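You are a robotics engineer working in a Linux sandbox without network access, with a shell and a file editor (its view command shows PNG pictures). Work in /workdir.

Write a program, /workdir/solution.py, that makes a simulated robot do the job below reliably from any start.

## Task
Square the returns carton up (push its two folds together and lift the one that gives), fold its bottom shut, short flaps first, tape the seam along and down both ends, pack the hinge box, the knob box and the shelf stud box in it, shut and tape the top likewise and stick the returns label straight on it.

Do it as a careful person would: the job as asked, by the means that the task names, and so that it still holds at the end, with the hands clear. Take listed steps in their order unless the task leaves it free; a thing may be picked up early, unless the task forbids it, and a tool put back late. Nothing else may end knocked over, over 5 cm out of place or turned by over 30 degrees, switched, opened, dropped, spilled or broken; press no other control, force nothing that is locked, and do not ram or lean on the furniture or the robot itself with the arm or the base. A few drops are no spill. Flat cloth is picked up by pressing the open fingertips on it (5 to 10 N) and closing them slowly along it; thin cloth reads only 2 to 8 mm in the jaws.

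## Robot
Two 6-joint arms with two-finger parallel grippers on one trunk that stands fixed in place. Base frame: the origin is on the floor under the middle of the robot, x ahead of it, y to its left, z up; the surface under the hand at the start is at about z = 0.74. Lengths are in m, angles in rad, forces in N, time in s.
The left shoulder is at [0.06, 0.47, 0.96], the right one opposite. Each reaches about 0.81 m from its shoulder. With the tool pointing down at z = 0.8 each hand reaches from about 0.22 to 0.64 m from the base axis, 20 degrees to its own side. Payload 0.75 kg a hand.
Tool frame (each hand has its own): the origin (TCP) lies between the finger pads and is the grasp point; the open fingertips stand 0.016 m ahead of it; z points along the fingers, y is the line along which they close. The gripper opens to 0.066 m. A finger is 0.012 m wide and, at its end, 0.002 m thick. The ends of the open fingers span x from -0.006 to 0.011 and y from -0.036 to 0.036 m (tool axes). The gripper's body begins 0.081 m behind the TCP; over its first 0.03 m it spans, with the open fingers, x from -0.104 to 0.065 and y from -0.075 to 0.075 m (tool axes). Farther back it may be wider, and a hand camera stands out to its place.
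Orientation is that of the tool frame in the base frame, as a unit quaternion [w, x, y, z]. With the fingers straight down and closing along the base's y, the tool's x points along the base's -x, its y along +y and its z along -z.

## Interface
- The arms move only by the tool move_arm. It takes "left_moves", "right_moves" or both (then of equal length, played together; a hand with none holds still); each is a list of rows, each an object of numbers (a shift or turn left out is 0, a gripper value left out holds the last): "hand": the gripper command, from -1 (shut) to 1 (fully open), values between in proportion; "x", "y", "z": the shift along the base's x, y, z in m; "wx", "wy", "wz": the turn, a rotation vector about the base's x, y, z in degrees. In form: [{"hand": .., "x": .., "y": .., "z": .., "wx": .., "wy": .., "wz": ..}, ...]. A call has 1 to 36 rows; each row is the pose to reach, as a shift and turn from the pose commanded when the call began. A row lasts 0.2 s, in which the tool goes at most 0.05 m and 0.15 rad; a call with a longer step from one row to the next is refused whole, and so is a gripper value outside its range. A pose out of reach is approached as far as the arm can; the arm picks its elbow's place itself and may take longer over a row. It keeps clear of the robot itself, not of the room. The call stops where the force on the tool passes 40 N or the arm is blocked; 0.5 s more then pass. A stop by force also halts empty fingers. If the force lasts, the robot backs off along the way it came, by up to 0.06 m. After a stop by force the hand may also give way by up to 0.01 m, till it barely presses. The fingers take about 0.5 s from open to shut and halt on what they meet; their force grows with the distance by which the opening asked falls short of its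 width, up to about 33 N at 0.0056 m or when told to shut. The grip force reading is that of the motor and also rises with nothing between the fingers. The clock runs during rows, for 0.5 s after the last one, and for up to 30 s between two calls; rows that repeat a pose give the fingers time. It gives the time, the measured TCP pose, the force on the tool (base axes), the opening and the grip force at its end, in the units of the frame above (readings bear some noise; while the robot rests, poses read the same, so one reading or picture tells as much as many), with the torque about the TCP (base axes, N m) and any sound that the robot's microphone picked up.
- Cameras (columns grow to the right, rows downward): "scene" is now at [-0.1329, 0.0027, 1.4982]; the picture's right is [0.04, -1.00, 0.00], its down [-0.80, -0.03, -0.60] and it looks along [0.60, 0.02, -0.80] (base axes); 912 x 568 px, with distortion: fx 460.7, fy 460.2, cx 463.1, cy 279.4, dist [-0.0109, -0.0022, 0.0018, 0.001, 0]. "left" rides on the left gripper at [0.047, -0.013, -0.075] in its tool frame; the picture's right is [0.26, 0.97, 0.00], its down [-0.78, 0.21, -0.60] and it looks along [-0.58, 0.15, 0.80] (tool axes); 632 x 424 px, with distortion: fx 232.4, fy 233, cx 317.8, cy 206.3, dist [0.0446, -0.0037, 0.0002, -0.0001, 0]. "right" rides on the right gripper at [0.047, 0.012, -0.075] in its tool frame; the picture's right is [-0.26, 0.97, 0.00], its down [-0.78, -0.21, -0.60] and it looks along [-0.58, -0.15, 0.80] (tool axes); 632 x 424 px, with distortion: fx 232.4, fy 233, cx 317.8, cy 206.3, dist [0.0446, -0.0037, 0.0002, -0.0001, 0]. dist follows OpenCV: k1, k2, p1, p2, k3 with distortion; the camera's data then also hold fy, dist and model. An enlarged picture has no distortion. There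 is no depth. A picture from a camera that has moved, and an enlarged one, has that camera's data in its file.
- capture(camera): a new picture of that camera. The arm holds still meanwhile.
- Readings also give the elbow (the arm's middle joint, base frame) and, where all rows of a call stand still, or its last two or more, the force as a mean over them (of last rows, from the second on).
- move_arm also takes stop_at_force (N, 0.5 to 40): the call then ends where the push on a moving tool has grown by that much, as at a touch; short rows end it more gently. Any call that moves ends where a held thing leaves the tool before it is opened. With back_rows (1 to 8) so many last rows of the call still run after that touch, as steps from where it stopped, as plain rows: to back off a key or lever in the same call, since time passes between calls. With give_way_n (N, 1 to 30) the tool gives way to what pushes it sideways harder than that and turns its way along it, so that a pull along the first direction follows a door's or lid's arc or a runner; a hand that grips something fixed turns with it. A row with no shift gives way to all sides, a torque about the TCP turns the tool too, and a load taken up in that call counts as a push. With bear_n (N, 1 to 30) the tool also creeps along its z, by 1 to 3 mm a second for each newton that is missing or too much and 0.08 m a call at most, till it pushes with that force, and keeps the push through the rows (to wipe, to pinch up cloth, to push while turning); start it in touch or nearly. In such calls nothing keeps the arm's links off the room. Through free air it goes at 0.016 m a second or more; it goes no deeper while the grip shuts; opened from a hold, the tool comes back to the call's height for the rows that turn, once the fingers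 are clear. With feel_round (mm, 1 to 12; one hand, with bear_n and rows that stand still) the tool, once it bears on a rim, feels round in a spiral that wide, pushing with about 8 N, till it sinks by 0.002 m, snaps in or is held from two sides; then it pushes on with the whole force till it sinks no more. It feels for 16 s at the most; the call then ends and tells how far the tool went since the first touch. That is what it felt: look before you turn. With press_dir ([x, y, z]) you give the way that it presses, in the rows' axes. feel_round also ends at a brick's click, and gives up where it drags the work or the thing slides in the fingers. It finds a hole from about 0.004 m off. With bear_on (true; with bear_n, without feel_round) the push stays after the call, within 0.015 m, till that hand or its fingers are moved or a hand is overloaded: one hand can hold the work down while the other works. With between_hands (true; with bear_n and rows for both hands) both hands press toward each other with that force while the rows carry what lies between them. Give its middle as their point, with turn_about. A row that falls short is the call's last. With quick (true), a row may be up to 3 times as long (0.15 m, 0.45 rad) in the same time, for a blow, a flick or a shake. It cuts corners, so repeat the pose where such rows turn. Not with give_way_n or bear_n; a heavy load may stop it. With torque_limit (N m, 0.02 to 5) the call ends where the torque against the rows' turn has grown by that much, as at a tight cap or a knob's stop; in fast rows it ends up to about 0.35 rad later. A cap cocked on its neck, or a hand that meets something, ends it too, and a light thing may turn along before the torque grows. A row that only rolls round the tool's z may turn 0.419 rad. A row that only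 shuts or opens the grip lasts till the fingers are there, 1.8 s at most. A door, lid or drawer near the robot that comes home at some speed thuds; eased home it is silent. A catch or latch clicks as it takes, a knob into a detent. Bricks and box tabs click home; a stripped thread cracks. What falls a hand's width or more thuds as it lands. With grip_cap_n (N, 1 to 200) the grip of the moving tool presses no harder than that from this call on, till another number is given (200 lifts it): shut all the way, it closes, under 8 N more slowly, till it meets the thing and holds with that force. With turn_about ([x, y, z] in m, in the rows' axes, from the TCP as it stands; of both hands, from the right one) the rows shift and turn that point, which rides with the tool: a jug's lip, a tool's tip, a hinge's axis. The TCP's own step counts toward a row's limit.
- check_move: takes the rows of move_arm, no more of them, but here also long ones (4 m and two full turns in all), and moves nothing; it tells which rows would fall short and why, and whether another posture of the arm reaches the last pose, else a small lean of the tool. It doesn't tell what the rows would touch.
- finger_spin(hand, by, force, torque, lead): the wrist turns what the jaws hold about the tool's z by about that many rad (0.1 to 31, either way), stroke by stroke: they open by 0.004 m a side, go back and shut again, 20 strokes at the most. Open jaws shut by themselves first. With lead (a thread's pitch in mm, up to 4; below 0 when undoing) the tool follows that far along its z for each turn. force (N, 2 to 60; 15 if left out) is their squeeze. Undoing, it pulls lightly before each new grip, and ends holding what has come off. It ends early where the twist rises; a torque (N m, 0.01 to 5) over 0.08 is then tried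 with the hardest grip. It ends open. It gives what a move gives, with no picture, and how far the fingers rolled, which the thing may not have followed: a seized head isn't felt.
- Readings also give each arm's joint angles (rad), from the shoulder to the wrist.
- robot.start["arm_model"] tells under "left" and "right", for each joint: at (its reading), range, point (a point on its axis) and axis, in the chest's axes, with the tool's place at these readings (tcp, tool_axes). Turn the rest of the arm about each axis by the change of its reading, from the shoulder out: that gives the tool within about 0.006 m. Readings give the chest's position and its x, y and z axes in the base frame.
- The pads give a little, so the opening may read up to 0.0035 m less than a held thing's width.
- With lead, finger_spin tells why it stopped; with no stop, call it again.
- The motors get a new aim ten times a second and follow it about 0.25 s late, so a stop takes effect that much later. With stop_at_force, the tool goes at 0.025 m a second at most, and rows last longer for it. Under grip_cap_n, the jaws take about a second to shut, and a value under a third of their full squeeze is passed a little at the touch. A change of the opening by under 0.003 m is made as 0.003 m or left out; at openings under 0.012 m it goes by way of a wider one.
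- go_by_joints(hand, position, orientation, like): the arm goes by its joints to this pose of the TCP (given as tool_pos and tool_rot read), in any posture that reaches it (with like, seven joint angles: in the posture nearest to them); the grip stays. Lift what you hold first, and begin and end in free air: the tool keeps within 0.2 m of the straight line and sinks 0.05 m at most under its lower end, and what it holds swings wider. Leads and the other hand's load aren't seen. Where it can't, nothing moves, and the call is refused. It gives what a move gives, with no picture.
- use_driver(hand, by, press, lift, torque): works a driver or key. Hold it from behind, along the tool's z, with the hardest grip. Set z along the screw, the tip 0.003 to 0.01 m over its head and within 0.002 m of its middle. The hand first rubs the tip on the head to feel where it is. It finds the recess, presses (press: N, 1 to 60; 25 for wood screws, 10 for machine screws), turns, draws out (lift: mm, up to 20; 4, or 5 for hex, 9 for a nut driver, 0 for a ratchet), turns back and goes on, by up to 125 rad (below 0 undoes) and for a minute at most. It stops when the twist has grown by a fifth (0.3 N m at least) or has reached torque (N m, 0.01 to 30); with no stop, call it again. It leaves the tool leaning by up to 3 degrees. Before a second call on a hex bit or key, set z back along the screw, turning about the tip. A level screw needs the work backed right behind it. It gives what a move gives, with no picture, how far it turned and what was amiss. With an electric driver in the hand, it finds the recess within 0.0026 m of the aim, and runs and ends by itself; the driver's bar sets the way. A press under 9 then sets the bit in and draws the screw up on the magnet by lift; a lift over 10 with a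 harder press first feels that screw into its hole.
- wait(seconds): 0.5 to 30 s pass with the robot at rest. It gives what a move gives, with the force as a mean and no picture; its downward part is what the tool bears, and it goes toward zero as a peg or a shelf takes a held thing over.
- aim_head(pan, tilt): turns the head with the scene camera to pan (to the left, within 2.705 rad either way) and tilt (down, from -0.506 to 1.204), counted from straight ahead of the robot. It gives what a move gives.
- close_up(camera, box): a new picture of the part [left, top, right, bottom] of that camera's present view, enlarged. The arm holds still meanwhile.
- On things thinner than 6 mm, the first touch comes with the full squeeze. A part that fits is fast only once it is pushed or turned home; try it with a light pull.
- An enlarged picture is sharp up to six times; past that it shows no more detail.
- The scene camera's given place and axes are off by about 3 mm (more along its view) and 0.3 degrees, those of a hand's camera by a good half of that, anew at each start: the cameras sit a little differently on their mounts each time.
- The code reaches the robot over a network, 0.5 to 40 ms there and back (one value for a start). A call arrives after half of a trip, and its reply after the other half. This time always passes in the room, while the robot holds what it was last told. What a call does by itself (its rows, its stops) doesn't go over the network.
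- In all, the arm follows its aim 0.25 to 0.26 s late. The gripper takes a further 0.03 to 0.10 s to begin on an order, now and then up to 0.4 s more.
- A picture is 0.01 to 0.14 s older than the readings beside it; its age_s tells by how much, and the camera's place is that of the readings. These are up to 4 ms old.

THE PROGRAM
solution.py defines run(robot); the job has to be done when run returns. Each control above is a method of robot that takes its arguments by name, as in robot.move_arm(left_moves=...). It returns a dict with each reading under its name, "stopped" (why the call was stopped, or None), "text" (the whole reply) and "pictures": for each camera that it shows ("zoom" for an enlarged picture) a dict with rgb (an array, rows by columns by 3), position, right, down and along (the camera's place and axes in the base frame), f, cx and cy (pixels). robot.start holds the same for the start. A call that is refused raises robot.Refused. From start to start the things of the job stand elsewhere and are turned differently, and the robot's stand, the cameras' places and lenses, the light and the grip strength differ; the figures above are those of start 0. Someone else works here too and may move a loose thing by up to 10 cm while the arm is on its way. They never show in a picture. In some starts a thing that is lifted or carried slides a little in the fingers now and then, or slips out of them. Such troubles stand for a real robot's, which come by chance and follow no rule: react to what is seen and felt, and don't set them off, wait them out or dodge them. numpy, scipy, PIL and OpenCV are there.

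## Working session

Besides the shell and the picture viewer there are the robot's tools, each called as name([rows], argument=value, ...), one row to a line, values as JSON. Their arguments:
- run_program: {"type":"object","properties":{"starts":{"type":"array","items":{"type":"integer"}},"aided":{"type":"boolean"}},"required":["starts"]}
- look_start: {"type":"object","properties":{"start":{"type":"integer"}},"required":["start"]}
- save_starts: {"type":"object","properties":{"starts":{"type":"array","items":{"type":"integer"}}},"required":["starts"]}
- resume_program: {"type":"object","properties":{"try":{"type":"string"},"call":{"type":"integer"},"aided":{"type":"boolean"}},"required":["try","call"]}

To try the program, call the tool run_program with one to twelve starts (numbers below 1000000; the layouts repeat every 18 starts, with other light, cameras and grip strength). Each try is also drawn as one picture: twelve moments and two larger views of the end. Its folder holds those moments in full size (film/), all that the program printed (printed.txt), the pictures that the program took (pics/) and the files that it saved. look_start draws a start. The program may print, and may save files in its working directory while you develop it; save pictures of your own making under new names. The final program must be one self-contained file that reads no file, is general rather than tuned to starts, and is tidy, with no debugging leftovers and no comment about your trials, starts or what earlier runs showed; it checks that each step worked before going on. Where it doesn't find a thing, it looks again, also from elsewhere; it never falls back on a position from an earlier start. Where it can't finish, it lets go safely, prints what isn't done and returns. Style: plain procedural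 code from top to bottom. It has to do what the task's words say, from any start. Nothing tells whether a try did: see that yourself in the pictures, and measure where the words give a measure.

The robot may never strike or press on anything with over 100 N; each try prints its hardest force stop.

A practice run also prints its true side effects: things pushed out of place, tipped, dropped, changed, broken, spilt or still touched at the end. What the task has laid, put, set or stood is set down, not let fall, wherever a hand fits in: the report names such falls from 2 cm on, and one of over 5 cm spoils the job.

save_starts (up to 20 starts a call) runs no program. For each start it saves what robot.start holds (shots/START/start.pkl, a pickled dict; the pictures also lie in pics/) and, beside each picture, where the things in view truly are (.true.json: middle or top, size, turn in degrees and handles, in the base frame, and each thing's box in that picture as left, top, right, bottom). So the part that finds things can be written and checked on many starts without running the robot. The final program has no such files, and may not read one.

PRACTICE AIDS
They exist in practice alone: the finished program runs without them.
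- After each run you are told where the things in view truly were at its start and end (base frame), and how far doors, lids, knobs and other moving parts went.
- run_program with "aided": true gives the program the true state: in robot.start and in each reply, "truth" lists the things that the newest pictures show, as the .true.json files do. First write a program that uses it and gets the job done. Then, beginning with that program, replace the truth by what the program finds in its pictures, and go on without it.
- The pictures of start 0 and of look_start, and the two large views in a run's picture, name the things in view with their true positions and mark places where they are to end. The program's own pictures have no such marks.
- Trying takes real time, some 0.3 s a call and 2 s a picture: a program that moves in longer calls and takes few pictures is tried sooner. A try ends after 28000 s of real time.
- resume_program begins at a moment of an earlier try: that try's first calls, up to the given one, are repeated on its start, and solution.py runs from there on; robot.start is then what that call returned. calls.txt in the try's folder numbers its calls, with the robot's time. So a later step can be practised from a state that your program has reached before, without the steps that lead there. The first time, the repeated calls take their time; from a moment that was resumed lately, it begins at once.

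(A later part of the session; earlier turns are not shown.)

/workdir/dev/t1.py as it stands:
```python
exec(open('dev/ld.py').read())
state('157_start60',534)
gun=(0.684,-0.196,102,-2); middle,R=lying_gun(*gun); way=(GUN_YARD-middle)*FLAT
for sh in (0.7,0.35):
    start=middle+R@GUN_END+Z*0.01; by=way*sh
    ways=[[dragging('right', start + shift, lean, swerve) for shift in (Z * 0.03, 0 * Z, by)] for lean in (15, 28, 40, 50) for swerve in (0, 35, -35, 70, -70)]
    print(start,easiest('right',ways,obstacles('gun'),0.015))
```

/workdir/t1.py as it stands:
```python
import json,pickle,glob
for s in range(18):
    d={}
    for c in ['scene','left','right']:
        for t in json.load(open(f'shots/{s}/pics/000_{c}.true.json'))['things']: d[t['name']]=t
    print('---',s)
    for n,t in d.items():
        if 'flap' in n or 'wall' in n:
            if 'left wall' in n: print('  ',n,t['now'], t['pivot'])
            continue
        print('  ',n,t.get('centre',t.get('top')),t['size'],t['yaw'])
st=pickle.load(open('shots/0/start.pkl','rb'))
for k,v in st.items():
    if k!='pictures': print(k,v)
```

```bash
cd /workdir && diff dev/final_174.py solution.py; cat /tmp/t1.py /tmp/t7.py /tmp/t3.py dev/ul.py
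```

```text
451a452,453
>         for hand in goals:
>             require(S['busy'][hand] in (None, 'label', 'seam') or opening(hand) > 0.008, 'the %s has slipped' % S['busy'][hand])
1113c1115
<     """From the gun on its side, the right hand rolls it upright on its nose, and lifts it."""
---
>     """From the gun on its side, the right hand rolls it upright on its nose, and lifts it toward the table's middle."""
1116,1117c1118,1120
<     return ([holding_gun(nose + Z * 0.005 * min(share * 10, 1), part_turn(R, upright, share), NOSE)
<              for share in np.linspace(0, 0.7, 8)] + [holding_gun(nose + vec(-0.05, 0, 0.08), upright, NOSE)])
---
>     stages = [(Z * 0.005 * min(share * 10, 1), share) for share in np.linspace(0, 0.7, 8)]
>     return [holding_gun(nose + shift, part_turn(R, upright, share), NOSE)
>             for shift, share in stages + [(vec(-0.025, 0, 0.043), 0.85), (vec(-0.05, 0.1, 0.08), 1)]]
1513a1517,1520
> 
> 
> def seek_carton():
>     """Finds the flat carton. The wood round it sets the scale of redness, as glare makes the table paler elsewhere."""
1515,1516c1522,1530
<     S['carton'] = on_level(S['scene view'], middle_of(card), TABLE), -90
<     see_flat()
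---
>     card &= S['scene view']['redness'] >= np.median(S['scene view']['redness'][card])
>     O = on_level(S['scene view'], middle_of(card), TABLE)
>     picture = look_close(O, 0.46)
>     x, y, yaw = find_carton(picture, lambda *values: lying_panels(*values, 2), (O[0], O[1], -90), (0.01, 0.01, 4))[0]
>     shape = draw(picture, lying_panels(x, y, yaw, 2)) > 0
>     around = morph(shape, cv2.MORPH_DILATE, 61) & ~morph(shape, cv2.MORPH_DILATE, 15) & (picture['wood'] | picture['card'])
>     require(around.any(), 'I cannot find the carton')
>     S['scene wood'][0] += np.clip(np.median(picture['redness'][around]) - 0.018, -0.02, 0.08)
>     S['carton'] = vec(x, y, TABLE), yaw
1561a1576
>     persist(seek_carton)
1974c1989,1991
<     room = lambda a: min(ease(hand, [pose], obstacles('carton'))[0] for hand, pose in zip(HANDS, turning(O, yaw, a, 0.028, shut)))
---
>     blocks, there = obstacles('carton'), np.linalg.norm(over - O * FLAT) < 0.02
>     room = lambda a: min(ease(hand, [pose], blocks)[0] for hand, pose in zip(HANDS, turning(O, yaw, a, 0.028, shut)))
>     clear = lambda a: there or distance(hand_points(turning(O, yaw, a, 0.028, shut)), blocks).min() > 0.01
1977c1994
<                      key=lambda option: (min(room(option[0]), -0.008), abs(option[1]) + 100 * room(option[0])))
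---
>                      key=lambda option: (min(room(option[0]), -0.008), clear(option[0]), abs(option[1]) + 100 * room(option[0])))
exec(open('dev/ul.py').read())
run='174_start133'
for n in (3,):
    p=upic(run,n)
print(np.exp(S['scene wood']))
p=upic(run,4); S['blocks']={}
S['near edge'], S['left edge'], S['blocks']['leaflet'], S['drawings']=find_table(p)
ims=[]
for n,parts,g,st in ((253,lying_tube,(0.46,-0.19,-80,2),(0.01,0.01,4,1)),(308,lying_tube,(0.5,-0.19,-80,45),(0.01,0.01,4,10))):
    p=upic(run,n); v,m=find_carton(p,parts,g,st,vec(0,0,0,0.03)); print(n,v,m)
    a=p['rgb'][...,::-1].copy(); c,_=cv2.findContours((draw(p,parts(*v))>0).astype(np.uint8),0,1); cv2.drawContours(a,c,-1,(255,0,0),1)
    red=p['redness']; b=np.zeros_like(a); b[p['card']&(red>0.08)]=(0,255,0); b[(p['wood']|p['card'])&(red<0.048)]=(255,0,0); b[p['white']]=255
    ims.append(np.hstack([a,b,cv2.applyColorMap(np.clip((red+0.05)*1000,0,255).astype(np.uint8),cv2.COLORMAP_JET)]))
cv2.imwrite('m.png',np.vstack([cv2.resize(i,(1400,290)) for i in ims]))
exec(open('dev/ul.py').read())
flat={}
for d in sorted(glob.glob('runs/1[56]*_start*')):
    try: state(d[5:],int(re.search(r'MARK (\d+) get_bearings',open(d+'/log.txt').read())[1]))
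    except Exception: continue
    flat[int(d.split('start')[1])%18]=[*S['carton'][0][:2],S['carton'][1]]
rows=[];done=set()
for d in sorted(glob.glob('runs/1[4567]*_start*')):
    run=d[5:]; st=int(run.split('start')[1]); S.clear(); S['blocks']={}
    if st in done or st%18 not in flat: continue
    ns=sorted((int(f.split('/')[-1].split('_')[0]),f.split('_')[-1][:-4]) for f in glob.glob(d+'/pics/*.png'))
    try:
        first=[n for n,k in ns if k=='scene' and 0<n<6][0]
        z=[n for n,k in ns if k=="zoom" and n<19 and json.load(open(glob.glob(d+"/pics/%03d_*.json"%n)[0]))["f"]<1500][-1]
    except IndexError: continue
    done.add(st)
    p=upic(run,first); w=S['scene wood']; q=upic(run,z)
    m=draw(q,lying_panels(*flat[st%18],2))>0; L=log_colour(q)
    card=morph(m,cv2.MORPH_ERODE,11)&~q['dark']
    ring=morph(m,cv2.MORPH_DILATE,61)&~morph(m,cv2.MORPH_DILATE,15)&(q['wood']|q['card'])
    grid = np.stack(np.meshgrid(*[np.arange(-h, h, 0.005) for h in (0.13,0.49)], 0), -1)[:, :, 0]+vec(0.47,-0.11,TABLE)
    seen = sample(p, log_colour(p), grid).reshape(-1, 3); seen = seen[(seen[:, 0] > seen[:, 2]) & (seen.min(1) > 2)]
    br=seen[seen.mean(1) >= np.median(seen.mean(1))]; rg=br[:,0]-br[:,1]-w[0]+w[1]
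    rows.append([st,np.exp(w[0]),*np.percentile(q['redness'][card],(10,50)),*np.percentile(q['redness'][ring],(50,85)),*np.percentile(rg,(50,70,85))])
A=np.array(rows); print(len(A)); print(A[np.argsort(A[:,3])][list(range(6))+list(range(-8,0))])
print(np.median(A,0))
for k in (None,6,7,8):
    r=A[:,k] if k else 0
    print(k,'card',np.percentile(A[:,3]-r,(0,5,50,95,100)),'wood85',np.percentile(A[:,5]-r,(0,5,50,95,100)))
print('ring',np.percentile(A[:,3]-A[:,4],(0,5,50,95,100)),np.percentile(A[:,5]-A[:,4],(0,5,50,95,100)))
exec(open('dev/ld.py').read())
d='157_start84'
L=open('runs/%s/log.txt'%d).read()
m=[int(x) for x in re.findall(r'MARK (\d+) put_gun_back',L)]
state(d,m[-2]); print(S['near edge'],S['label'],S['carton'],S['flaps'],list(S['blocks']))
z=S['carton'][0][2]
for O,yaw in ((vec(0.376,-0.036,z),-5),(S['carton'])):
    note_carton(O,yaw,standing_panels(z,0,0,0,90,90,90,90,90))
    blocks=obstacles('carton')
    over = choose(to_turn(O[2], True), [0], O, blocks)[0]
    goal, goal_yaw, best = choose(to_tape(z), SEAM_YAWS, O, blocks)
    ends = 180 * np.floor((yaw - goal_yaw + 100) / 180) + 180; goal_yaw+=ends
    room = lambda a: min(ease(hand, [pose], obstacles('carton'))[0] for hand, pose in zip(HANDS, turning(O, yaw, a, 0.028, True)))
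    opts=[(a, np.clip(a + goal_yaw - yaw, min(a, 42), max(a, 138)) - a) for a in yaw + 45 + 90 * np.arange(-8, 9) if 35 < a < 145]
    print(O,yaw,over,goal,goal_yaw,best,[(a,b,room(a)) for a,b in opts])
    corner,by=max(opts,key=lambda option: (min(room(option[0]), -0.008), abs(option[1]) + 100 * room(option[0])))
    ways={}
    for hand,pose in zip(HANDS,turning(O,yaw,corner,0.028,True)):
        S['load'][hand]=(); S['trim'][hand]=np.zeros(3),np.eye(3); S['command'][hand]=offset(hand,rest_pose(hand),-1)[:2]
        S['reading'][hand+'_joint angles']=[0,0,0,0,0,1,0]
        ways[hand]=w=route(hand,offset(hand,pose,-1))
        print(hand,len(w))
        if yaw==-5:
          for p in w[::2]+w[-1:]: print('   ',p[0],p[1][:,2],posture(hand,p),'%.3f'%distance(hand_points([p]),obstacles()).min())
exec(open('/workdir/dev/ld.py').read())
import json
def upic(run,n):
    f=glob.glob('/workdir/runs/%s/pics/%03d_*.png'%(run,n))[0]; p=json.load(open(f[:-4]+'.json'))
    p['rgb']=cv2.imread(f)[...,::-1].copy()
    S.setdefault('eye offsets',np.zeros(6))
    p=true_view(p,'scene')
    if 'zoom' in f: p.update(rgb=cv2.resize(p['rgb'],None,fx=.5,fy=.5,interpolation=cv2.INTER_AREA),f=p['f']/2,cx=p['cx']/2-.25,cy=p['cy']/2-.25)
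    if 'scene wood' not in S:
        grid = np.stack(np.meshgrid(*[np.arange(-h, h, 0.005) for h in (0.13,0.49)], 0), -1)[:, :, 0]
        S['scene wood']=wood_colour(p,vec(0.47,-0.11,TABLE)+grid)
    return sort_colours(p,S['scene wood'])
```

```bash
cd /workdir && sed -n 1,620p solution.py
```

```text
"""Squares up, packs, tapes and labels a returns carton with two arms.

Lengths are in metres and angles in degrees, joint angles in radians. A pose is
(TCP position, tool axes as columns, gripper command or None). For the carton,
u runs along its seam and n points to the left of u. A step that cannot go on
raises RuntimeError; run() then lets go and prints what is left undone.
"""
import cv2
import numpy as np
from scipy.optimize import least_squares, minimize
from scipy.spatial.transform import Rotation

X, Y, Z = np.eye(3)
FLAT = np.array([1.0, 1.0, 0.0])
HANDS = ('left', 'right')
SIDE = {'left': 1, 'right': -1}
TABLE = 0.74

# The arm: upper arm, forearm, wrist to TCP, and the bend in the upper arm.
UPPER, FORE, TOOL, BEND = 0.3059, 0.3, 0.2, 0.1974
REACH = 0.601
TIP = np.array([0.0, 0.0, 0.016])
TIP_EDGE = np.array([0.011, 0.0, 0.016])
FINGERTIP = np.array([0.001, 0.0338, 0.015])
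FINGER_END = np.array([(s * x, y, z) for s in (1, -1) for x, y, z in (
    (0.003, 0.033, 0.016), (0.003, 0.0348, 0.016), (0.0145, 0.033, -0.02), (0.0145, 0.0465, -0.02))])
GRIPPER = np.array(
    [(x, s * y, z) for s in (1, -1) for x, y, z in (
        (0.03, 0.075, -0.081), (-0.03, 0.075, -0.081), (0.03, 0.075, -0.105), (-0.03, 0.075, -0.105),
        (0, 0.075, -0.081), (0.065, 0.025, -0.075), (-0.104, 0.022, -0.081), (-0.12, 0.022, -0.14), (-0.065, 0.022, -0.1),
        (0.04, 0.04, -0.16), (0.04, 0.04, -0.23), (-0.04, 0.04, -0.23))])
FINGERS = np.array(
    [(x, s * y, z) for s in (1, -1) for x, y, z in (
        (0.002, 0.003, 0.016), (0.002, 0.013, -0.02), (0.025, 0.018, -0.055), (-0.025, 0.018, -0.055))])

# The robot, its last readings, the commanded poses and all that has been seen.
S = {}


# ---------------------------------------------------------------- geometry

def vec(*values):
    return np.array(values, float)


def unit(v):
    return np.asarray(v, float) / np.linalg.norm(v)


def sin(degrees):
    return np.sin(np.radians(degrees))


def cos(degrees):
    return np.cos(np.radians(degrees))


def heading(degrees):
    return vec(cos(degrees), sin(degrees), 0)


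def bearing(v):
    return np.degrees(np.arctan2(v[1], v[0]))


def wrap(degrees, period=360):
    return (degrees + period / 2) % period - period / 2


def turn(axis, degrees):
    return Rotation.from_rotvec(unit(axis) * np.radians(degrees)).as_matrix()


def turn_between(a, b):
    """Rotation vector (radians) that takes axes a to axes b."""
    return Rotation.from_matrix(b @ a.T).as_rotvec()


def part_turn(a, b, share):
    return Rotation.from_rotvec(turn_between(a, b) * share).as_matrix() @ a


def at_height(p, z):
    return vec(p[0], p[1], z)


def axes(z, x):
    """Tool axes with the fingers along z and the tool's x as near to x as can be."""
    z = unit(z)
    x = unit(x - z * (x @ z))
    return np.column_stack([x, np.cross(z, x), z])


def leaning(way, lean):
    """Fingers down, tipped by lean toward the level direction way, closing across it."""
    return axes(way * sin(lean) - Z * cos(lean), -way * cos(lean) - Z * sin(lean))


def tip_at(point, R, grip=None, spot=TIP):
    """The pose that puts a spot of the tool on a point."""
    return point - R @ spot, R, grip


def shifted(pose, by):
    return pose[0] + by, pose[1], pose[2]


def gripping(pose, grip):
    return pose[0], pose[1], grip


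def jaws(width):
    """Gripper command for an opening."""
    return float(np.clip(width / 0.033 - 1, -1, 1))


# ------------------------------------------------- kinematics and clearance

def shoulder(hand):
    return vec(0.06, 0.47 * SIDE[hand], 0.96)


def joints(hand, P, R):
    """Azimuth, the slopes of upper arm and forearm and the three wrist angles; and the wrist's distance."""
    wrist = P - TOOL * R[..., 2] - shoulder(hand)
    reach = np.linalg.norm(wrist, axis=-1)
    d = np.clip(reach, 0.05, UPPER + FORE - 1e-4)
    azimuth = np.arctan2(wrist[..., 1], wrist[..., 0])
    slope = np.arctan2(np.hypot(wrist[..., 0], wrist[..., 1]), wrist[..., 2])
    upper = slope - np.arccos((UPPER ** 2 + d * d - FORE ** 2) / (2 * UPPER * d))
    fore = slope + np.arccos((FORE ** 2 + d * d - UPPER ** 2) / (2 * FORE * d))
    base = Rotation.from_euler('ZY', np.stack([azimuth, fore], -1).reshape(-1, 2)).as_matrix()
    M = np.swapaxes(base.reshape(azimuth.shape + (3, 3)), -1, -2) @ R
    return np.stack([azimuth, upper, fore, np.arctan2(M[..., 1, 2], M[..., 0, 2]),
                     np.arccos(np.clip(M[..., 2, 2], -1, 1)), np.arctan2(M[..., 2, 1], -M[..., 2, 0])], -1), reach


def tool_poses(hand, q):
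    R = (Rotation.from_euler('ZY', q[:, [0, 2]]) * Rotation.from_euler('ZYZ', q[:, 3:])).as_matrix()
    out = UPPER * np.sin(q[:, 1]) + FORE * np.sin(q[:, 2])
    up = UPPER * np.cos(q[:, 1]) + FORE * np.cos(q[:, 2])
    return shoulder(hand) + np.stack([out * np.cos(q[:, 0]), out * np.sin(q[:, 0]), up], -1) + TOOL * R[..., 2], R


def block(centre, yaw, length, width, top):
    """An obstacle that stands on the table."""
    return vec(centre[0], centre[1], yaw, length / 2, width / 2, top)


def distance(points, blocks):
    """Distance of each point from the nearest block, below zero inside."""
    nearest = np.full(points.shape[:-1], 1.0)
    for x, y, yaw, a, b, top in blocks:
        dx, dy = points[..., 0] - x, points[..., 1] - y
        gaps = np.stack([np.abs(dx * cos(yaw) + dy * sin(yaw)) - a,
                         np.abs(dy * cos(yaw) - dx * sin(yaw)) - b, points[..., 2] - top])
        nearest = np.minimum(nearest, np.sqrt((np.maximum(gaps, 0) ** 2).sum(0)) + np.minimum(gaps.max(0), 0))
    return nearest


def clearance(points, blocks, shifts):
    """Least distance of the points from the blocks, up to 0.04, for each level shift of them all."""
    least = np.full(len(shifts), 0.04)
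    for one in blocks:
        low = points[points[:, 2] < one[5] + 0.04]
        if len(low) and len(shifts):
            least = np.minimum(least, distance(low + shifts[:, None], [one]).min(1))
    return least


def obstacles(*but):
    return [b for name, blocks in S['blocks'].items() if name not in but for b in blocks]


def hand_points(poses, load=()):
    """Points on the gripper, and on what it holds, for each pose."""
    clouds = []
    for p, R, grip in poses:
        fingers = FINGERS + np.sign(FINGERS) * Y * 0.0165 * (1 + (1 if grip is None else grip))
        clouds.append(p + np.vstack([GRIPPER, fingers, np.reshape(load, (-1, 3))]) @ R.T)
    return np.array(clouds)


def ease(hand, poses, blocks=(), shifts=np.zeros((1, 3)), load=()):
    """Least margin of the poses to the arm's limits and to the blocks, for each shift of them all."""
    P = np.array([pose[0] for pose in poses]) + shifts[:, None]
    q, reach = joints(hand, P, np.array([pose[1] for pose in poses]))
    margin = np.min([REACH - reach, reach - 0.206, 0.15 * (3.0 - np.abs(q[..., 3])),
                     0.15 * (3.0 - np.abs(q[..., 5])), 0.15 * (2.17 - q[..., 4]), 0.15 * (q[..., 4] - 0.15),
                     0.15 * (1.21 + BEND - q[..., 1])], axis=(0, 2))
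    hopeful = margin > -0.02
    points = hand_points(poses, load).reshape(-1, 3)
    margin[hopeful] = np.minimum(margin[hopeful], clearance(points, blocks, shifts[hopeful]))
    return margin


def easiest(hand, ways, blocks, enough=0.02):
    """The margin of the way, a list of poses, that suits the arm best, and its number; earlier ones go first."""
    margins = [min(ease(hand, way, blocks)[0], enough) for way in ways]
    return max(margins), int(np.argmax(margins))


# ------------------------------------------------------------------ motion

def require(condition, trouble):
    if not condition:
        raise RuntimeError(trouble)


def call(control, **arguments):
    robot = S['robot']
    try:
        reply = getattr(robot, control)(**arguments)
    except robot.Refused as refusal:
        raise RuntimeError('the robot refused %s: %s' % (control, refusal))
    if 'left_tool_pos' in reply:
        S['reading'] = reply
    return reply


def as_read(hand):
    w, x, y, z = S['reading'][hand + '_tool_rot']
    return vec(*S['reading'][hand + '_tool_pos']), Rotation.from_quat([x, y, z, w]).as_matrix(), None


def offset(hand, pose, sign=1):
    """Where the hand truly is when its motors read this pose; with sign -1, what they read when it is there."""
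    q = joints(hand, *pose[:2])[0]
    P, R = tool_poses(hand, np.array([q, q + sign * S['joint offsets'][hand]]))
    return pose[0] + P[1] - P[0], R[1], pose[2]


def measured(hand):
    return offset(hand, as_read(hand))


def opening(hand):
    return S['reading'][hand + '_opening']


def force(hand):
    return vec(*S['reading'][hand + '_contact_force'])


def untrimmed(hand):
    (p, R), (dp, dR) = S['command'][hand], S['trim'][hand]
    return p - dp, dR.T @ R, None


def aim(hand, by=(0, 0, 0), grip=None):
    """The pose that the hand was last sent to, shifted by some."""
    p, R, _ = offset(hand, untrimmed(hand))
    return p + by, R, grip


def lag(hand):
    """How far the working point, the TCP or the tape gun's roller, is held back from its command."""
    spot = roller_in_hand() if S['busy'][hand] == 'tape gun' else np.zeros(3)
    (p, R), (at, has, _) = S['command'][hand], as_read(hand)
    return p - at + (R - has) @ spot


def within_reach(hand, p, R):
    wrist = p - TOOL * R[:, 2] - shoulder(hand)
    return p - wrist * max(1 - (REACH - 0.004) / np.linalg.norm(wrist), 0)


def take_stock(hands):
    """After a stop, or a row that fell short, the command lies only somewhere near the measured pose."""
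    for hand in hands:
        S['command'][hand], S['trim'][hand], S['adrift'][hand] = as_read(hand)[:2], (np.zeros(3), np.eye(3)), True


def anchor(hands):
    """Gives each hand that is adrift its command anew, as a pose instead of a shift, so that its lag is true again."""
    for hand in hands:
        if S['adrift'][hand]:
            p, R = S['command'][hand]
            try:
                reply = call('go_by_joints', hand=hand, position=p.tolist(), like=list(S['reading'][hand + '_joint angles']),
                             orientation=np.roll(Rotation.from_matrix(R).as_quat(), 1).tolist())
                S['adrift'][hand] = bool(reply['stopped'])
            except RuntimeError as refusal:
                print('Going on, although', refusal)


def drive(ways, speed=0.2, spin=40, **options):
    """Takes the hands through poses, as their motors read them, straight and in step. False if they stopped short."""
    rows = {hand: [] for hand in ways}
    last = {hand: S['command'][hand] for hand in ways}
    for i in range(max(map(len, ways.values()))):
        goals = {}
        for hand, way in ways.items():
            p, R, grip = way[min(i, len(way) - 1)]
            R = S['trim'][hand][1] @ R
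            goals[hand] = within_reach(hand, p + S['trim'][hand][0], R), R, grip
        steps = max(1, int(np.ceil(5 * max(
            max(np.linalg.norm(p - last[hand][0]) / speed,
                np.degrees(np.linalg.norm(turn_between(last[hand][1], R))) / spin)
            for hand, (p, R, _) in goals.items()) - 1e-6)))
        for hand, (p, R, grip) in goals.items():
            p0, R0 = last[hand]
            rows[hand] += [(p0 + (p - p0) * k / steps, part_turn(R0, R, k / steps), grip) for k in range(1, steps + 1)]
            last[hand] = p, R
    for first in range(0, max(map(len, rows.values())), 36):
        arguments = {}
        for hand in ways:
            p0, R0 = S['command'][hand]
            arguments[hand + '_moves'] = [
                dict(zip(('x', 'y', 'z', 'wx', 'wy', 'wz'), np.r_[p - p0, np.degrees(turn_between(R0, R))].tolist()),
                     **({} if grip is None else {'hand': float(grip)}))
                for p, R, grip in rows[hand][first:first + 36]]
        reply = call('move_arm', **arguments, **options)
        S['stopped'] = reply['stopped']
        if reply['stopped'] or 'short by' in reply['text']:
            take_stock(HANDS if reply['stopped'] else ways)
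            anchor([] if reply['stopped'] else ways)
            return False
        for hand in ways:
            S['command'][hand] = rows[hand][first:first + 36][-1][:2]
    return True


def move(left=None, right=None, **options):
    """Takes each hand to a pose or through a list of them."""
    return drive({hand: [offset(hand, pose, -1) for pose in (way if isinstance(way, list) else [way])]
                  for hand, way in zip(HANDS, (left, right)) if way}, **options)


def move_both(pairs, **options):
    return move([pair[0] for pair in pairs], [pair[1] for pair in pairs], **options)


def nudge(hands, by, **options):
    return move(**{hand: aim(hand, by) for hand in hands}, **options)


def grip(hands, command, squeeze=200):
    return move(**{hand: [aim(hand, grip=command)] * 5 for hand in hands}, grip_cap_n=squeeze)


def retrim(hand, dp, dR=np.eye(3)):
    """Adds to the offset that the hand's later poses get, and gives the pose to send it to anew."""
    goal = aim(hand)
    S['trim'][hand] = S['trim'][hand][0] + dp, dR @ S['trim'][hand][1]
    return goal


def settle(hands):
    """Trims the command until the soft arm reads where it was sent."""
    for _ in range(2):
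        goals = {}
        for hand in hands:
            (p, R, _), (at, has, _) = aim(hand), measured(hand)
            if np.linalg.norm(p - at) > 0.003 or np.linalg.norm(turn_between(has, R)) > 0.03:
                goals[hand] = retrim(hand, np.clip(p - at, -0.035, 0.035), R @ has.T)
        if not goals:
            return
        move(**goals)


def ease_off():
    """Drops what made up for a load; what stays makes up for the arms' own weight."""
    for hand in HANDS:
        S['trim'][hand] = Z * 0.008, S['trim'][hand][1]


def relief(hand, most):
    """The lift that eases a hand which bears down with more than this force."""
    return Z * 0.0003 * max(force(hand)[2] - most, 0)


def bear_through(pairs, most):
    """Takes both hands through their poses under a load, making up for their give. False if that passes most."""
    for pair in pairs:
        if not move_both([pair], speed=0.06) or max(np.linalg.norm(lag(hand)) for hand in HANDS) > most:
            return False
        for hand in HANDS:
            retrim(hand, 0.7 * (aim(hand)[0] - measured(hand)[0]))
    return True


def lower(hand, pose, slack=0.009):
    """Feels its way down to a pose, making up for the arm's drift. False if something holds the hand up."""
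    for _ in range(16):
        miss = pose[0] - measured(hand)[0]
        if miss[2] > -0.002 or lag(hand)[2] < -0.015 or force(hand)[2] > 18:
            break
        move(**{hand: (aim(hand)[0] + miss * FLAT * 0.7 + Z * max(miss[2], -0.009), pose[1], None)}, speed=0.05)
    retrim(hand, aim(hand)[0] - measured(hand)[0])
    return miss[2] > -slack


def posture(hand, pose, bent_back=False):
    """Joint angles for a pose, with the wrist bent the usual way or back."""
    q = joints(hand, *pose[:2])[0]
    return np.r_[q[:3], q[3] - np.pi * np.sign(q[3]), -q[4], q[5] - np.pi * np.sign(q[5])] if bent_back else q


def swing(hand, a, b):
    """Poses, a row apart, from one posture to another with all joints turning evenly."""
    P, R = tool_poses(hand, np.linspace(a, b, 101))
    turns = Rotation.from_matrix(R[1:] @ np.swapaxes(R[:-1], 1, 2)).magnitude()
    rows = np.cumsum(np.r_[0, np.maximum(np.linalg.norm(np.diff(P, axis=0), axis=1) / 0.045, turns / 0.14)])
    shares = np.interp(np.linspace(0, rows[-1], int(rows[-1]) + 2)[1:], rows, np.linspace(0, 1, 101))
    return [(p, R, None) for p, R in zip(*tool_poses(hand, a + np.outer(shares, b - a)))]


def raised(hand, pose, by):
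    """The pose lifted, and drawn in toward the shoulder as far as the reach demands."""
    wrist = pose[0] + Z * by - TOOL * pose[1][:, 2] - shoulder(hand)
    excess = np.hypot(*wrist[:2]) - np.sqrt(max((REACH - 0.005 - 0.15 * by) ** 2 - wrist[2] ** 2, 0.04))
    return shifted(pose, Z * by - unit(wrist * FLAT) * max(excess, 0)) if by else pose


def route(hand, goal):
    """A way to the goal over all obstacles: back and up as far as needed, across and down."""
    start, load, bent_back = untrimmed(hand), S['load'][hand], S['reading'][hand + '_joint angles'][5] < 0
    blocks = obstacles() + [block(X, 0, 4, 4, TABLE)]
    room = lambda clouds: distance(clouds, blocks).min(1)
    thirds = lambda rows: np.concatenate([rows[:-1] + np.diff(rows, axis=0) * k / 3 for k in (1, 2, 3)])
    lifts = ((0, 0), (0.05, 0), (0.04, 0.04), (0.1, 0), (0.1, 0.04), (0.17, 0), (0.16, 0.04), (0.25, 0))
    best = None
    for ends in sorted(((a, b) for a in lifts for b in lifts), key=np.sum):
        over = [raised(hand, shifted(pose, -back * pose[1][:, 2]), up) for pose, (up, back) in zip((start, goal), ends)]
        stations = [posture(hand, start, bent_back), posture(hand, over[0], bent_back),
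                    posture(hand, over[1]), posture(hand, goal)]
        way = [start] + [pose for a, b in zip(stations, stations[1:]) if (a != b).any() for pose in swing(hand, a, b)] + [goal]
        places = thirds(np.array([pose[0] for pose in way]))
        wanted = [room(hand_points([pose], load)) - 0.004 + 0.25 * np.linalg.norm((places - pose[0]) * FLAT, axis=1)
                  for pose in (start, goal)]
        trailing = np.clip(places[:, 2] - max(start[0][2], goal[0][2]), 0, 0.028)[:, None, None] * Z
        lack = np.maximum(np.minimum(np.minimum(*wanted), 0.03) - room(thirds(hand_points(way, load)) - trailing), 0)
        fault = np.linalg.norm(lack) - 3 * min(ease(hand, over)[0] + 0.02, 0)
        if best is None or fault < best[0] - 0.002:
            best = fault, way
        if fault < 0.002:
            break
    return [gripping(pose, goal[2]) for pose in best[1][1:]]


def travel(left=None, right=None, exact=True):
    """Brings the hands to poses in free air; where an arm falls short of a row, it goes on from there."""
    goals = {hand: goal for hand, goal in zip(HANDS, (left, right)) if goal}
    for _ in range(3):
        anchor(goals)
        for hand in goals:
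            S['trim'][hand] = Z * (GUN_SAG if S['busy'][hand] == 'tape gun' else 0), np.eye(3)
        if drive({hand: route(hand, offset(hand, goal, -1)) for hand, goal in goals.items()}, 0.24, 42):
            return settle(goals if exact else [])
        require(not any(word in str(S['stopped']) for word in ('force', 'something')), 'an arm has met something on its way')
        for hand in goals:
            require(S['busy'][hand] in (None, 'label', 'seam') or opening(hand) > 0.008, 'the %s has slipped' % S['busy'][hand])
    require(all(np.linalg.norm(measured(hand)[0] - goal[0]) < 0.025 for hand, goal in goals.items()), 'an arm falls short')


def rest_pose(hand):
    out = heading(35 * SIDE[hand])
    return at_height(shoulder(hand) + out * 0.27, 1.03), leaning(out, 0), 1


def stand_clear(hands=HANDS):
    if hands:
        travel(**{hand: rest_pose(hand) for hand in hands}, exact=False)


def press(hands, depth, most=0.1, hardest=20):
    """Lowers the hands from free air until each has stalled and is held back by depth. False if one meets nothing.

    An arm at rest may stick for the first 0.02 of its command, so that much is not taken for a touch.
    """
    held, step = {hand: -0.02 for hand in hands}, max(depth / 2, 0.004)
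    while most > 0:
        steps = {hand: np.clip(depth - held[hand], 0.003, step) for hand in hands
                 if (held[hand] < depth - 0.001 or lag(hand)[2] > -depth / 2) and force(hand)[2] < hardest}
        if not steps:
            return True
        before, most = {hand: lag(hand)[2] for hand in steps}, most - max(steps.values())
        if not move(**{hand: aim(hand, -Z * steps[hand]) for hand in steps}, speed=0.05):
            break
        for hand in steps:
            grown = before[hand] - lag(hand)[2]
            held[hand] = held[hand] + grown if grown > steps[hand] * 0.45 or held[hand] > 0.006 else 0
    return False


def pinch_between(way, depth):
    """Brings the hands together, the right one along way, until what is between them holds them back by depth."""
    held = 0
    for _ in range(8):
        before = (lag('right') - lag('left')) @ way
        move(aim('left', -way * 0.003), aim('right', way * 0.003), speed=0.05)
        grown = (lag('right') - lag('left')) @ way - before
        held = held + grown if grown > 0.0036 or held > 0.005 else 0
        if held > depth:
            return


def start_up(robot):
    S.update(robot=robot, reading=robot.start, load={hand: () for hand in HANDS},
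             busy={hand: None for hand in HANDS}, adrift={hand: False for hand in HANDS}, misses={'flap': 0, 'label': 0})
    S['gun in hand'], S['gun astray'], S['flaps'] = GUN_AS_TAKEN, False, (0, 0)
    S['eye offsets'], S['joint offsets'] = np.zeros(6), {hand: np.zeros(6) for hand in HANDS}
    S['command'] = {hand: as_read(hand)[:2] for hand in HANDS}
    S['trim'] = {hand: (np.zeros(3), np.eye(3)) for hand in HANDS}
    S['blocks'] = {'robot': [block((-0.1, 0), 0, 0.578, 1.4, 0.834)]
                   + [block(shoulder(hand), 0, 0.14, 0.14, 1.0) for hand in HANDS]}


# -------------------------------------------------------------- the things

BOXES = {'hinge box': ('green', 0.1, 0.052, 0.038), 'knob box': ('yellow', 0.08, 0.045, 0.038),
         'shelf stud box': ('red', 0.065, 0.042, 0.028)}
# Where each goes in the carton, along its seam and over its floor, so that the short flaps can swing past them.
PACKING = (('shelf stud box', -0.052, 0.004), ('hinge box', 0.014, 0), ('knob box', 0.003, 0.036))
NEAT_GRASPS = ((0, 16, 0), (180, 16, 0))
MARGINS = (0.008, 0.0, -0.008, -0.016)
LEANS = (15, 28, 40, 50)
SWERVES = (0, 35, -35, 70, -70)
LABEL_LONG, LABEL_WIDE, LABEL_HEIGHT = 0.114, 0.076, TABLE + 0.075

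# The carton: half its outer length and width, its flaps, and the height of its middle either way up.
HALF_LONG, HALF_WIDE, FLAP = 0.1135, 0.0785, 0.075
BOTTOM_UP, UPRIGHT = TABLE + 0.126, TABLE + 0.052
SEAM_SPOTS = np.linspace(-0.099, 0.099, 10)

# The tape gun in its own axes: toward the nose, toward the top of the roll, along the roll's axle.
ROLLER, ROLL, GUN_GRIP = vec(0.1415, -0.0505, 0), vec(0.036, 0.0085, 0), vec(-0.054, -0.0175, 0)
GUN_END, GUN_HALF, GUN_SAG = vec(-0.13, -0.0175, 0), 0.029, 0.015
GUN_AS_TAKEN = vec(-0.054, 0.0175, -0.013), np.diag([-1.0, 1, -1])
ROLLING_TWIST, WALL_TWIST, WALL_TILT = 0.44, 0.95, 76
NOSE = ROLLER + vec(0, -0.01, -GUN_HALF)
# How it can rest: hub up, hub down, or on either edge. For each, its roll, the rise of its nose and its middle's height.
GUN_RESTS = {1: (0, 0, GUN_HALF), -1: (180, 0, GUN_HALF), 2: (90, 7, 0.045), -2: (-90, 22, 0.049)}
# Where the right arm has most freedom to put a fallen gun right.
GUN_YARD = vec(0.47, -0.5, 0)


def cuboid(centre, R, size):
    return centre + (vec(*np.ndindex(2, 2, 2)) - 0.5) * size @ R.T


def drum(centre, radius, length):
    return np.array([centre + heading(a) * radius + Z * length * s for a in range(0, 360, 24) for s in (-0.5, 0.5)])


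def gun_parts():
    roll = drum(ROLL, 0.054, 0.05)
    return {'roll': roll, 'roller': drum(ROLLER, 0.012, 2 * GUN_HALF), 'tape': np.vstack([roll, drum(ROLLER, 0.012, 0.05)]),
            'hub': drum(ROLL + Z * 0.025, 0.037, 0), 'handle': cuboid(vec(-0.0915, -0.0175, 0), np.eye(3), vec(0.123, 0.018, 0.034))}


def panels(middle, u, e, t, flaps, far_flaps):
    """Walls and flaps of the carton: its long walls run along u, its short ones along e and its tube along t.

    The flaps at the end that t points to, and those at the other, are bent inward by these angles,
    in the order: long at -e, long at +e, short at -u, short at +u.
    """
    walls = [(-e * HALF_WIDE, u * HALF_LONG), (e * HALF_WIDE, u * HALF_LONG),
             (-u * HALF_LONG, e * HALF_WIDE), (u * HALF_LONG, e * HALF_WIDE)]
    parts = []
    for i, (out, along) in enumerate(walls):
        inward = unit(along * (out @ along) / (along @ along) - out)
        parts.append([middle + out + along * a + t * b for a in (-1, 1) for b in (-0.05, 0.05)])
        for end, angle in ((t, flaps[i]), (-t, far_flaps[i])):
            reach = (end * cos(angle) + inward * sin(angle)) * FLAP
            parts.append([middle + out + end * 0.05 + along * a + reach * b for a in (-0.97, 0.97) for b in (0, 1)])
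    return np.array(parts)


def lying_panels(x, y, yaw, skew):
    """The carton on its front wall, with (x, y) under its middle."""
    u = heading(yaw)
    e = u * cos(skew) + Z * sin(skew)
    return panels(vec(x, y, TABLE + 0.004 + 0.075 * e[2]), u, e, heading(yaw + 90), [0] * 4, [0] * 4)


def standing_panels(z, x, y, yaw, skew, *flaps):
    return panels(vec(x, y, z), heading(yaw), heading(yaw + skew), Z, flaps, [0 if z == BOTTOM_UP else 90] * 4)


# ------------------------------------------------------------------ seeing

def project(picture, points):
    d = np.asarray(points) - picture['position']
    depth = np.maximum(d @ picture['along'], 0.01)
    x, y = d @ picture['right'] / depth, d @ picture['down'] / depth
    if 'dist' in picture:
        r2 = np.minimum(x * x + y * y, 4)
        bulge = 1 + picture['dist'][0] * r2 + picture['dist'][1] * r2 * r2
        x, y = x * bulge, y * bulge
    return np.stack([picture['cx'] + picture['f'] * x, picture['cy'] + picture['f'] * y], -1)


def on_level(picture, pixel, z):
    """Where a pixel's ray meets the height z, lens distortion aside."""
    ray = (picture['along'] + picture['right'] * (pixel[0] - picture['cx']) / picture['f']
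           + picture['down'] * (pixel[1] - picture['cy']) / picture['f'])
    return picture['position'] + ray * (z - picture['position'][2]) / min(ray[2], -0.01)


def sample(picture, layer, points):
    where = project(picture, points).astype(np.float32)
    return cv2.remap(layer.astype(np.float32), where[..., 0], where[..., 1], cv2.INTER_LINEAR)


def log_colour(picture):
    return np.log(cv2.GaussianBlur(picture['rgb'].astype(np.float32), (0, 0), 0.9) + 4)


def wood_colour(picture, points):
    """The middling colour of the brighter half of these points of the table."""
    seen = sample(picture, log_colour(picture), points).reshape(-1, 3)
    seen = seen[(seen[:, 0] > seen[:, 2]) & (seen.min(1) > 2)]
    if len(seen) < 50:
        raise RuntimeError('the table is not in view')
    return np.median(seen[seen.mean(1) >= np.median(seen.mean(1))], axis=0)


def sort_colours(picture, wood):
```

```bash
cd /workdir && sed -n 1440,1640p solution.py; cat dev/ld.py
```

```text
    S['blocks']['gun'] = [block(middle + R @ spot, found[2], length, width, top) for spot, length, width in (
        (ROLL, 0.1, 0.1), (vec(-0.09, -0.0175, 0), 0.13, 0.024), (vec(0.11, -0.035, 0), 0.09, 0.06))]
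    return found


def note_carton(O, yaw, shape):
    """Notes where the carton is; shape holds the corners of its panels for a carton over the origin along x."""
    size = np.ptp(shape, axis=(0, 1))
    S['carton'], S['carton shape'], S['carton panels'] = (O, yaw), shape, shape @ turn(Z, yaw).T + O * FLAT
    S['blocks']['carton'] = [block(O, yaw, size[0], size[1], shape[..., 2].max() + 0.004)]


def see_carton(parts, z, rest=(), steps=(), stiffness=0.0):
    """Finds the carton by a model of it; gives the model's values after x, y and yaw."""
    O, yaw = S['carton']

    def finder(picture):
        values, match = find_carton(picture, parts, (O[0], O[1], yaw, *rest), (0.01, 0.01, 4, *steps), stiffness)
        return match > 0.82 and list(values)

    x, y, yaw, *rest = finder(look_close(at_height(O, z + 0.03), 0.46)) or search('the carton', finder)
    note_carton(vec(x, y, z), yaw, parts(0, 0, 0, *rest))
    return rest


def follow_carton():
    """Notes where the carton is now, unless the hands hide it. Gives how far it has shifted and turned."""
    (O, yaw), shape = S['carton'], S['carton shape']
    (x, y, now), match = find_carton(look_close(O + Z * 0.03, 0.46), lambda x, y, yaw: shape @ turn(Z, yaw).T + (x, y, 0),
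                                     (O[0], O[1], yaw), (0.01, 0.01, 4))
    if match > 0.82:
        note_carton(vec(x, y, O[2]), now, shape)
    return np.linalg.norm(S['carton'][0] - O), abs(S['carton'][1] - yaw)


def lid_in_view(picture, length, width):
    O, yaw = S['carton']
    return draw(picture, [cuboid(lid(O), turn(Z, yaw), vec(length, width, 0))]) > 0


def approach(left=None, right=None):
    """Brings the hands up to the carton as it was last seen, and makes sure that it has not been moved meanwhile."""
    travel(left, right)
    shift, turned = follow_carton()
    require(shift < 0.016 and turned < 8, 'the carton has been moved')


def see_flat():
    see_carton(lambda x, y, yaw: lying_panels(x, y, yaw, 2), TABLE)
    return S['carton']


def see_tube(skew):
    """Finds the carton on its feet with all flaps open; gives the angle between its walls and its short flaps' bends."""
    skew, *flaps = see_carton(lambda *values: standing_panels(BOTTOM_UP, *values), BOTTOM_UP, (skew, 0, 0, 0, 0),
                              (8, 10, 10, 10, 10), vec(0, 0, 0, 0, 1, 1, 1, 1) * 0.001)
    return skew, flaps[2:]


def see_standing():
    """Finds the squared carton, whose upper flaps stand about as noted (long ones, short ones)."""
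    z, (long, short) = S['carton'][0][2], S['flaps']
    if min(long, short) >= 90:
        see_carton(lambda x, y, yaw: standing_panels(z, x, y, yaw, 90, 90, 90, 90, 90), z)
    else:
        see_carton(lambda x, y, yaw, *flaps: standing_panels(z, x, y, yaw, 90, *flaps), z, (long, long, short, short),
                   (10, 10, 10, 10), vec(0, 0, 0, 1, 1, 1, 1) * 0.001)
    return S['carton']


def survey():
    stand_clear()
    S['near edge'], S['left edge'], S['blocks']['leaflet'], S['drawings'] = search('the table', find_table)
    see_label()
    see_gun()
    for name in BOXES:
        see_box(name)


def seek_carton():
    """Finds the flat carton. The wood round it sets the scale of redness, as glare makes the table paler elsewhere."""
    card = search('the carton', lambda picture: patches(morph(picture['card'], cv2.MORPH_OPEN, 3), 1))[0]
    card &= S['scene view']['redness'] >= np.median(S['scene view']['redness'][card])
    O = on_level(S['scene view'], middle_of(card), TABLE)
    picture = look_close(O, 0.46)
    x, y, yaw = find_carton(picture, lambda *values: lying_panels(*values, 2), (O[0], O[1], -90), (0.01, 0.01, 4))[0]
    shape = draw(picture, lying_panels(x, y, yaw, 2)) > 0
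    around = morph(shape, cv2.MORPH_DILATE, 61) & ~morph(shape, cv2.MORPH_DILATE, 15) & (picture['wood'] | picture['card'])
    require(around.any(), 'I cannot find the carton')
    S['scene wood'][0] += np.clip(np.median(picture['redness'][around]) - 0.018, -0.02, 0.08)
    S['carton'] = vec(x, y, TABLE), yaw
    see_flat()


def adopt(offsets):
    S['eye offsets'] = offsets[:6]
    for hand, (azimuth, upper, elbow, *wrist) in zip(HANDS, offsets[6:].reshape(2, 6)):
        S['joint offsets'][hand] = vec(azimuth, upper, upper + elbow, *wrist)


def calibrate():
    """Shows the fingertips to the head in many poses, and finds from that how its camera and the joints are off."""
    adopt(np.zeros(18))
    sightings = []
    for stance in ((0.38, 0.4, -70, 10, 0), (0.36, 0.34, 30, 10, 0), (0.36, 0.36, -120, 35, 0), (0.46, 0.3, -130, 20, -60),
                   (0.46, 0.16, -100, 35, 0), (0.42, 0.1, -120, 40, -45), (0.42, 0.1, -90, 60, 0), (0.36, 0.1, -90, 65, 80),
                   (0.4, 0.1, -60, 45, 45), (0.36, 0.1, -90, 15, 0)):
        poses = {hand: showing(hand, *stance) for hand in HANDS if ease(hand, [showing(hand, *stance)], obstacles())[0] > 0.01}
        if poses:
            travel(**poses, exact=False)
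        for hand in poses:
            picture = look_close(as_read(hand)[0], 0.2)
            for side in (1, -1):
                pixel = find_fingertip(picture, as_read(hand), side)
                if pixel is not None:
                    camera = {key: picture[key] for key in ('position', 'right', 'down', 'along', 'f', 'cx', 'cy')}
                    sightings.append((hand, as_read(hand), side, camera, pixel))
    require(min(sum(seen[0] == hand for seen in sightings) for hand in HANDS) > 4, 'I cannot see my fingertips')
    usual = np.r_[0.003, 0.003, 0.007, np.radians([0.3, 0.3, 0.3] + [0.4, 0.4, 0.4, 2, 2, 3] * 2)]

    def misfit(shares):
        adopt(shares * usual)
        misses = []
        for hand, pose, side, camera, pixel in sightings:
            p, R, _ = offset(hand, pose)
            miss = (project(true_view(camera, 'scene'), p + R @ (FINGERTIP * (1, side, 1))) - pixel) / camera['f'] / 0.002
            misses.append(miss / np.sqrt(1 + np.linalg.norm(miss) / 2))
        return np.concatenate(misses + [shares])

    adopt(least_squares(misfit, np.zeros(18), max_nfev=15).x * usual)


def get_bearings():
    persist(survey)
    persist(calibrate)
    persist(survey)
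    persist(seek_carton)
    plan_work()


# --------------------------------------------------------------- the boxes


def astride(centre, yaw, grasp, above, grip):
    """Fingers astride a box in a grasp: by how much they are turned from its length, their lean, and how far they hold back."""
    turned, lean, back = grasp
    return on_box(centre - heading(yaw + 180 * round(turned / 180)) * back, heading(yaw + turned), lean, above, grip)


def box_grasp(hand, centre, yaw, blocks, grasps=NEAT_GRASPS):
    """The margin of the best grasp on a box, and that grasp."""
    room, best = easiest(hand, [[astride(centre, yaw, grasp, above, 1) for above in (0, 0.06)] for grasp in grasps], blocks, 0.012)
    return room, grasps[best]


def rough_grasps(name):
    """A narrow box may be taken askew; it turns straight between the fingers."""
    askew = min(1100 * (0.063 - BOXES[name][2]), 25)
    return [(end + askew * k, lean, 0.02 * abs(k) or back) for k in (0, 0.6, -0.6, 1, -1) for back in (0, 0.025)[:2 - bool(k)]
            for lean in (16, 28, 40, 50) for end in (0, 180)]


def take_box(hand, name, grasp):
    """Picks a box up, aiming by the hand's own camera."""
    centre, yaw = S[name]
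    _, length, width, height = BOXES[name]
    travel(**{hand: astride(centre, yaw, grasp, 0.06, 1)})
    for above in (0.04, None):
        found = find_box(look(hand), name)
        require(found and np.linalg.norm(found[0] - centre) < 0.03, 'the %s is not under the hand' % name)
        centre, yaw = found[0], yaw + wrap(found[1] - yaw, 180)
        if above:
            move(**{hand: astride(centre, yaw, grasp, above, 1)})
            settle([hand])
    move(**{hand: astride(centre, yaw, grasp, 0.033, 1)}, speed=0.06)
    require(lower(hand, astride(centre, yaw, grasp, 0, 1)), 'a finger has landed on or beside the ' + name)
    grip([hand], -1, 15)
    require(0.022 < opening(hand) < 0.06, 'the fingers have missed the ' + name)
    p, R, _ = measured(hand)
    S['load'][hand] = (cuboid(centre, turn(Z, yaw + grasp[0]), vec(length, width, height)) - p) @ R
    S['busy'][hand], S['taken at'] = name, aim(hand)
    del S['blocks'][name]
    require(move(**{hand: raised(hand, aim(hand), 0.05)}, speed=0.12), 'the %s has slipped' % name)


def set_down(hand, pose):
    """Lowers the held box from just above the pose until it stands, and opens the fingers a little."""
    name = S['busy'][hand]
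    move(**{hand: shifted(pose, Z * 0.016)}, speed=0.1)
    settle([hand])
    for _ in range(12):
        if measured(hand)[0][2] < pose[0][2] - 0.005 or force(hand)[2] > 8:
            break
        nudge([hand], -Z * 0.004, speed=0.05)
    require(opening(hand) > 0.022, 'the %s has slipped' % name)
    require(measured(hand)[0][2] < pose[0][2] + 0.014, 'the %s has landed on something' % name)
    grip([hand], jaws(opening(hand) + 0.012))
    S['busy'][hand], S['load'][hand] = None, ()


def put_box_back(hand):
import pickle,sys,re,glob
exec(''.join(open(f).read() for f in sorted(glob.glob('/workdir/src/*.py'))))
np.set_printoptions(precision=3,suppress=True,linewidth=190)
def load(run):
    """[(call, picture as the program saw it, truth, state, reading)]"""
    out=[]
    try:
        st=pickle.load(open(sorted(glob.glob('/workdir/runs/'+run+'*'))[0]+'/states.pkl','rb')); d=pickle.loads(st[max(st)])
        S.update({k:d[k] for k in ('drawings','near edge','left edge') if k in d})
    except Exception as e: print(e)
    for n,pic,T,s,r in pickle.load(open(sorted(glob.glob('/workdir/runs/'+run+'*'))[0]+'/pics.pkl','rb')):
        out.append((n,pic,T,s,r))
    return out
def ready(item):
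    n,pic,T,s,r=item; S.update({'eye offsets':np.zeros(6),'joint offsets':{h:np.zeros(6) for h in HANDS}}); S.update(s); S['reading']=r
    p=dict(pic,rgb=cv2.imdecode(pic['rgb'],1)); cam='scene'
    if p['rgb'].shape[0]==424 and p['f']<300: cam=min(HANDS,key=lambda h:np.linalg.norm(vec(*r[h+'_tool_pos'])-p['position']))
    p=true_view(p,cam)
    if 'dist' not in p: p.update(rgb=cv2.resize(p['rgb'],None,fx=.5,fy=.5,interpolation=cv2.INTER_AREA),f=p['f']/2,cx=p['cx']/2-.25,cy=p['cy']/2-.25)
    w=s.get(cam+' wood')
    if w is None: w=wood_colour(p,at_height(measured(cam)[0],TABLE)+np.stack(np.meshgrid(*[np.arange(-.15,.15,0.005)]*2,0),-1)[:,:,0])
    return sort_colours(p,w)
def pic(run,n): 
    it=[i for i in load(run) if i[0]==n][0]; return ready(it),it[2]

def state(run,n):
    S.update(pickle.loads(pickle.load(open(sorted(glob.glob('/workdir/runs/'+run+'*'))[0]+'/states.pkl','rb'))[n]))
```

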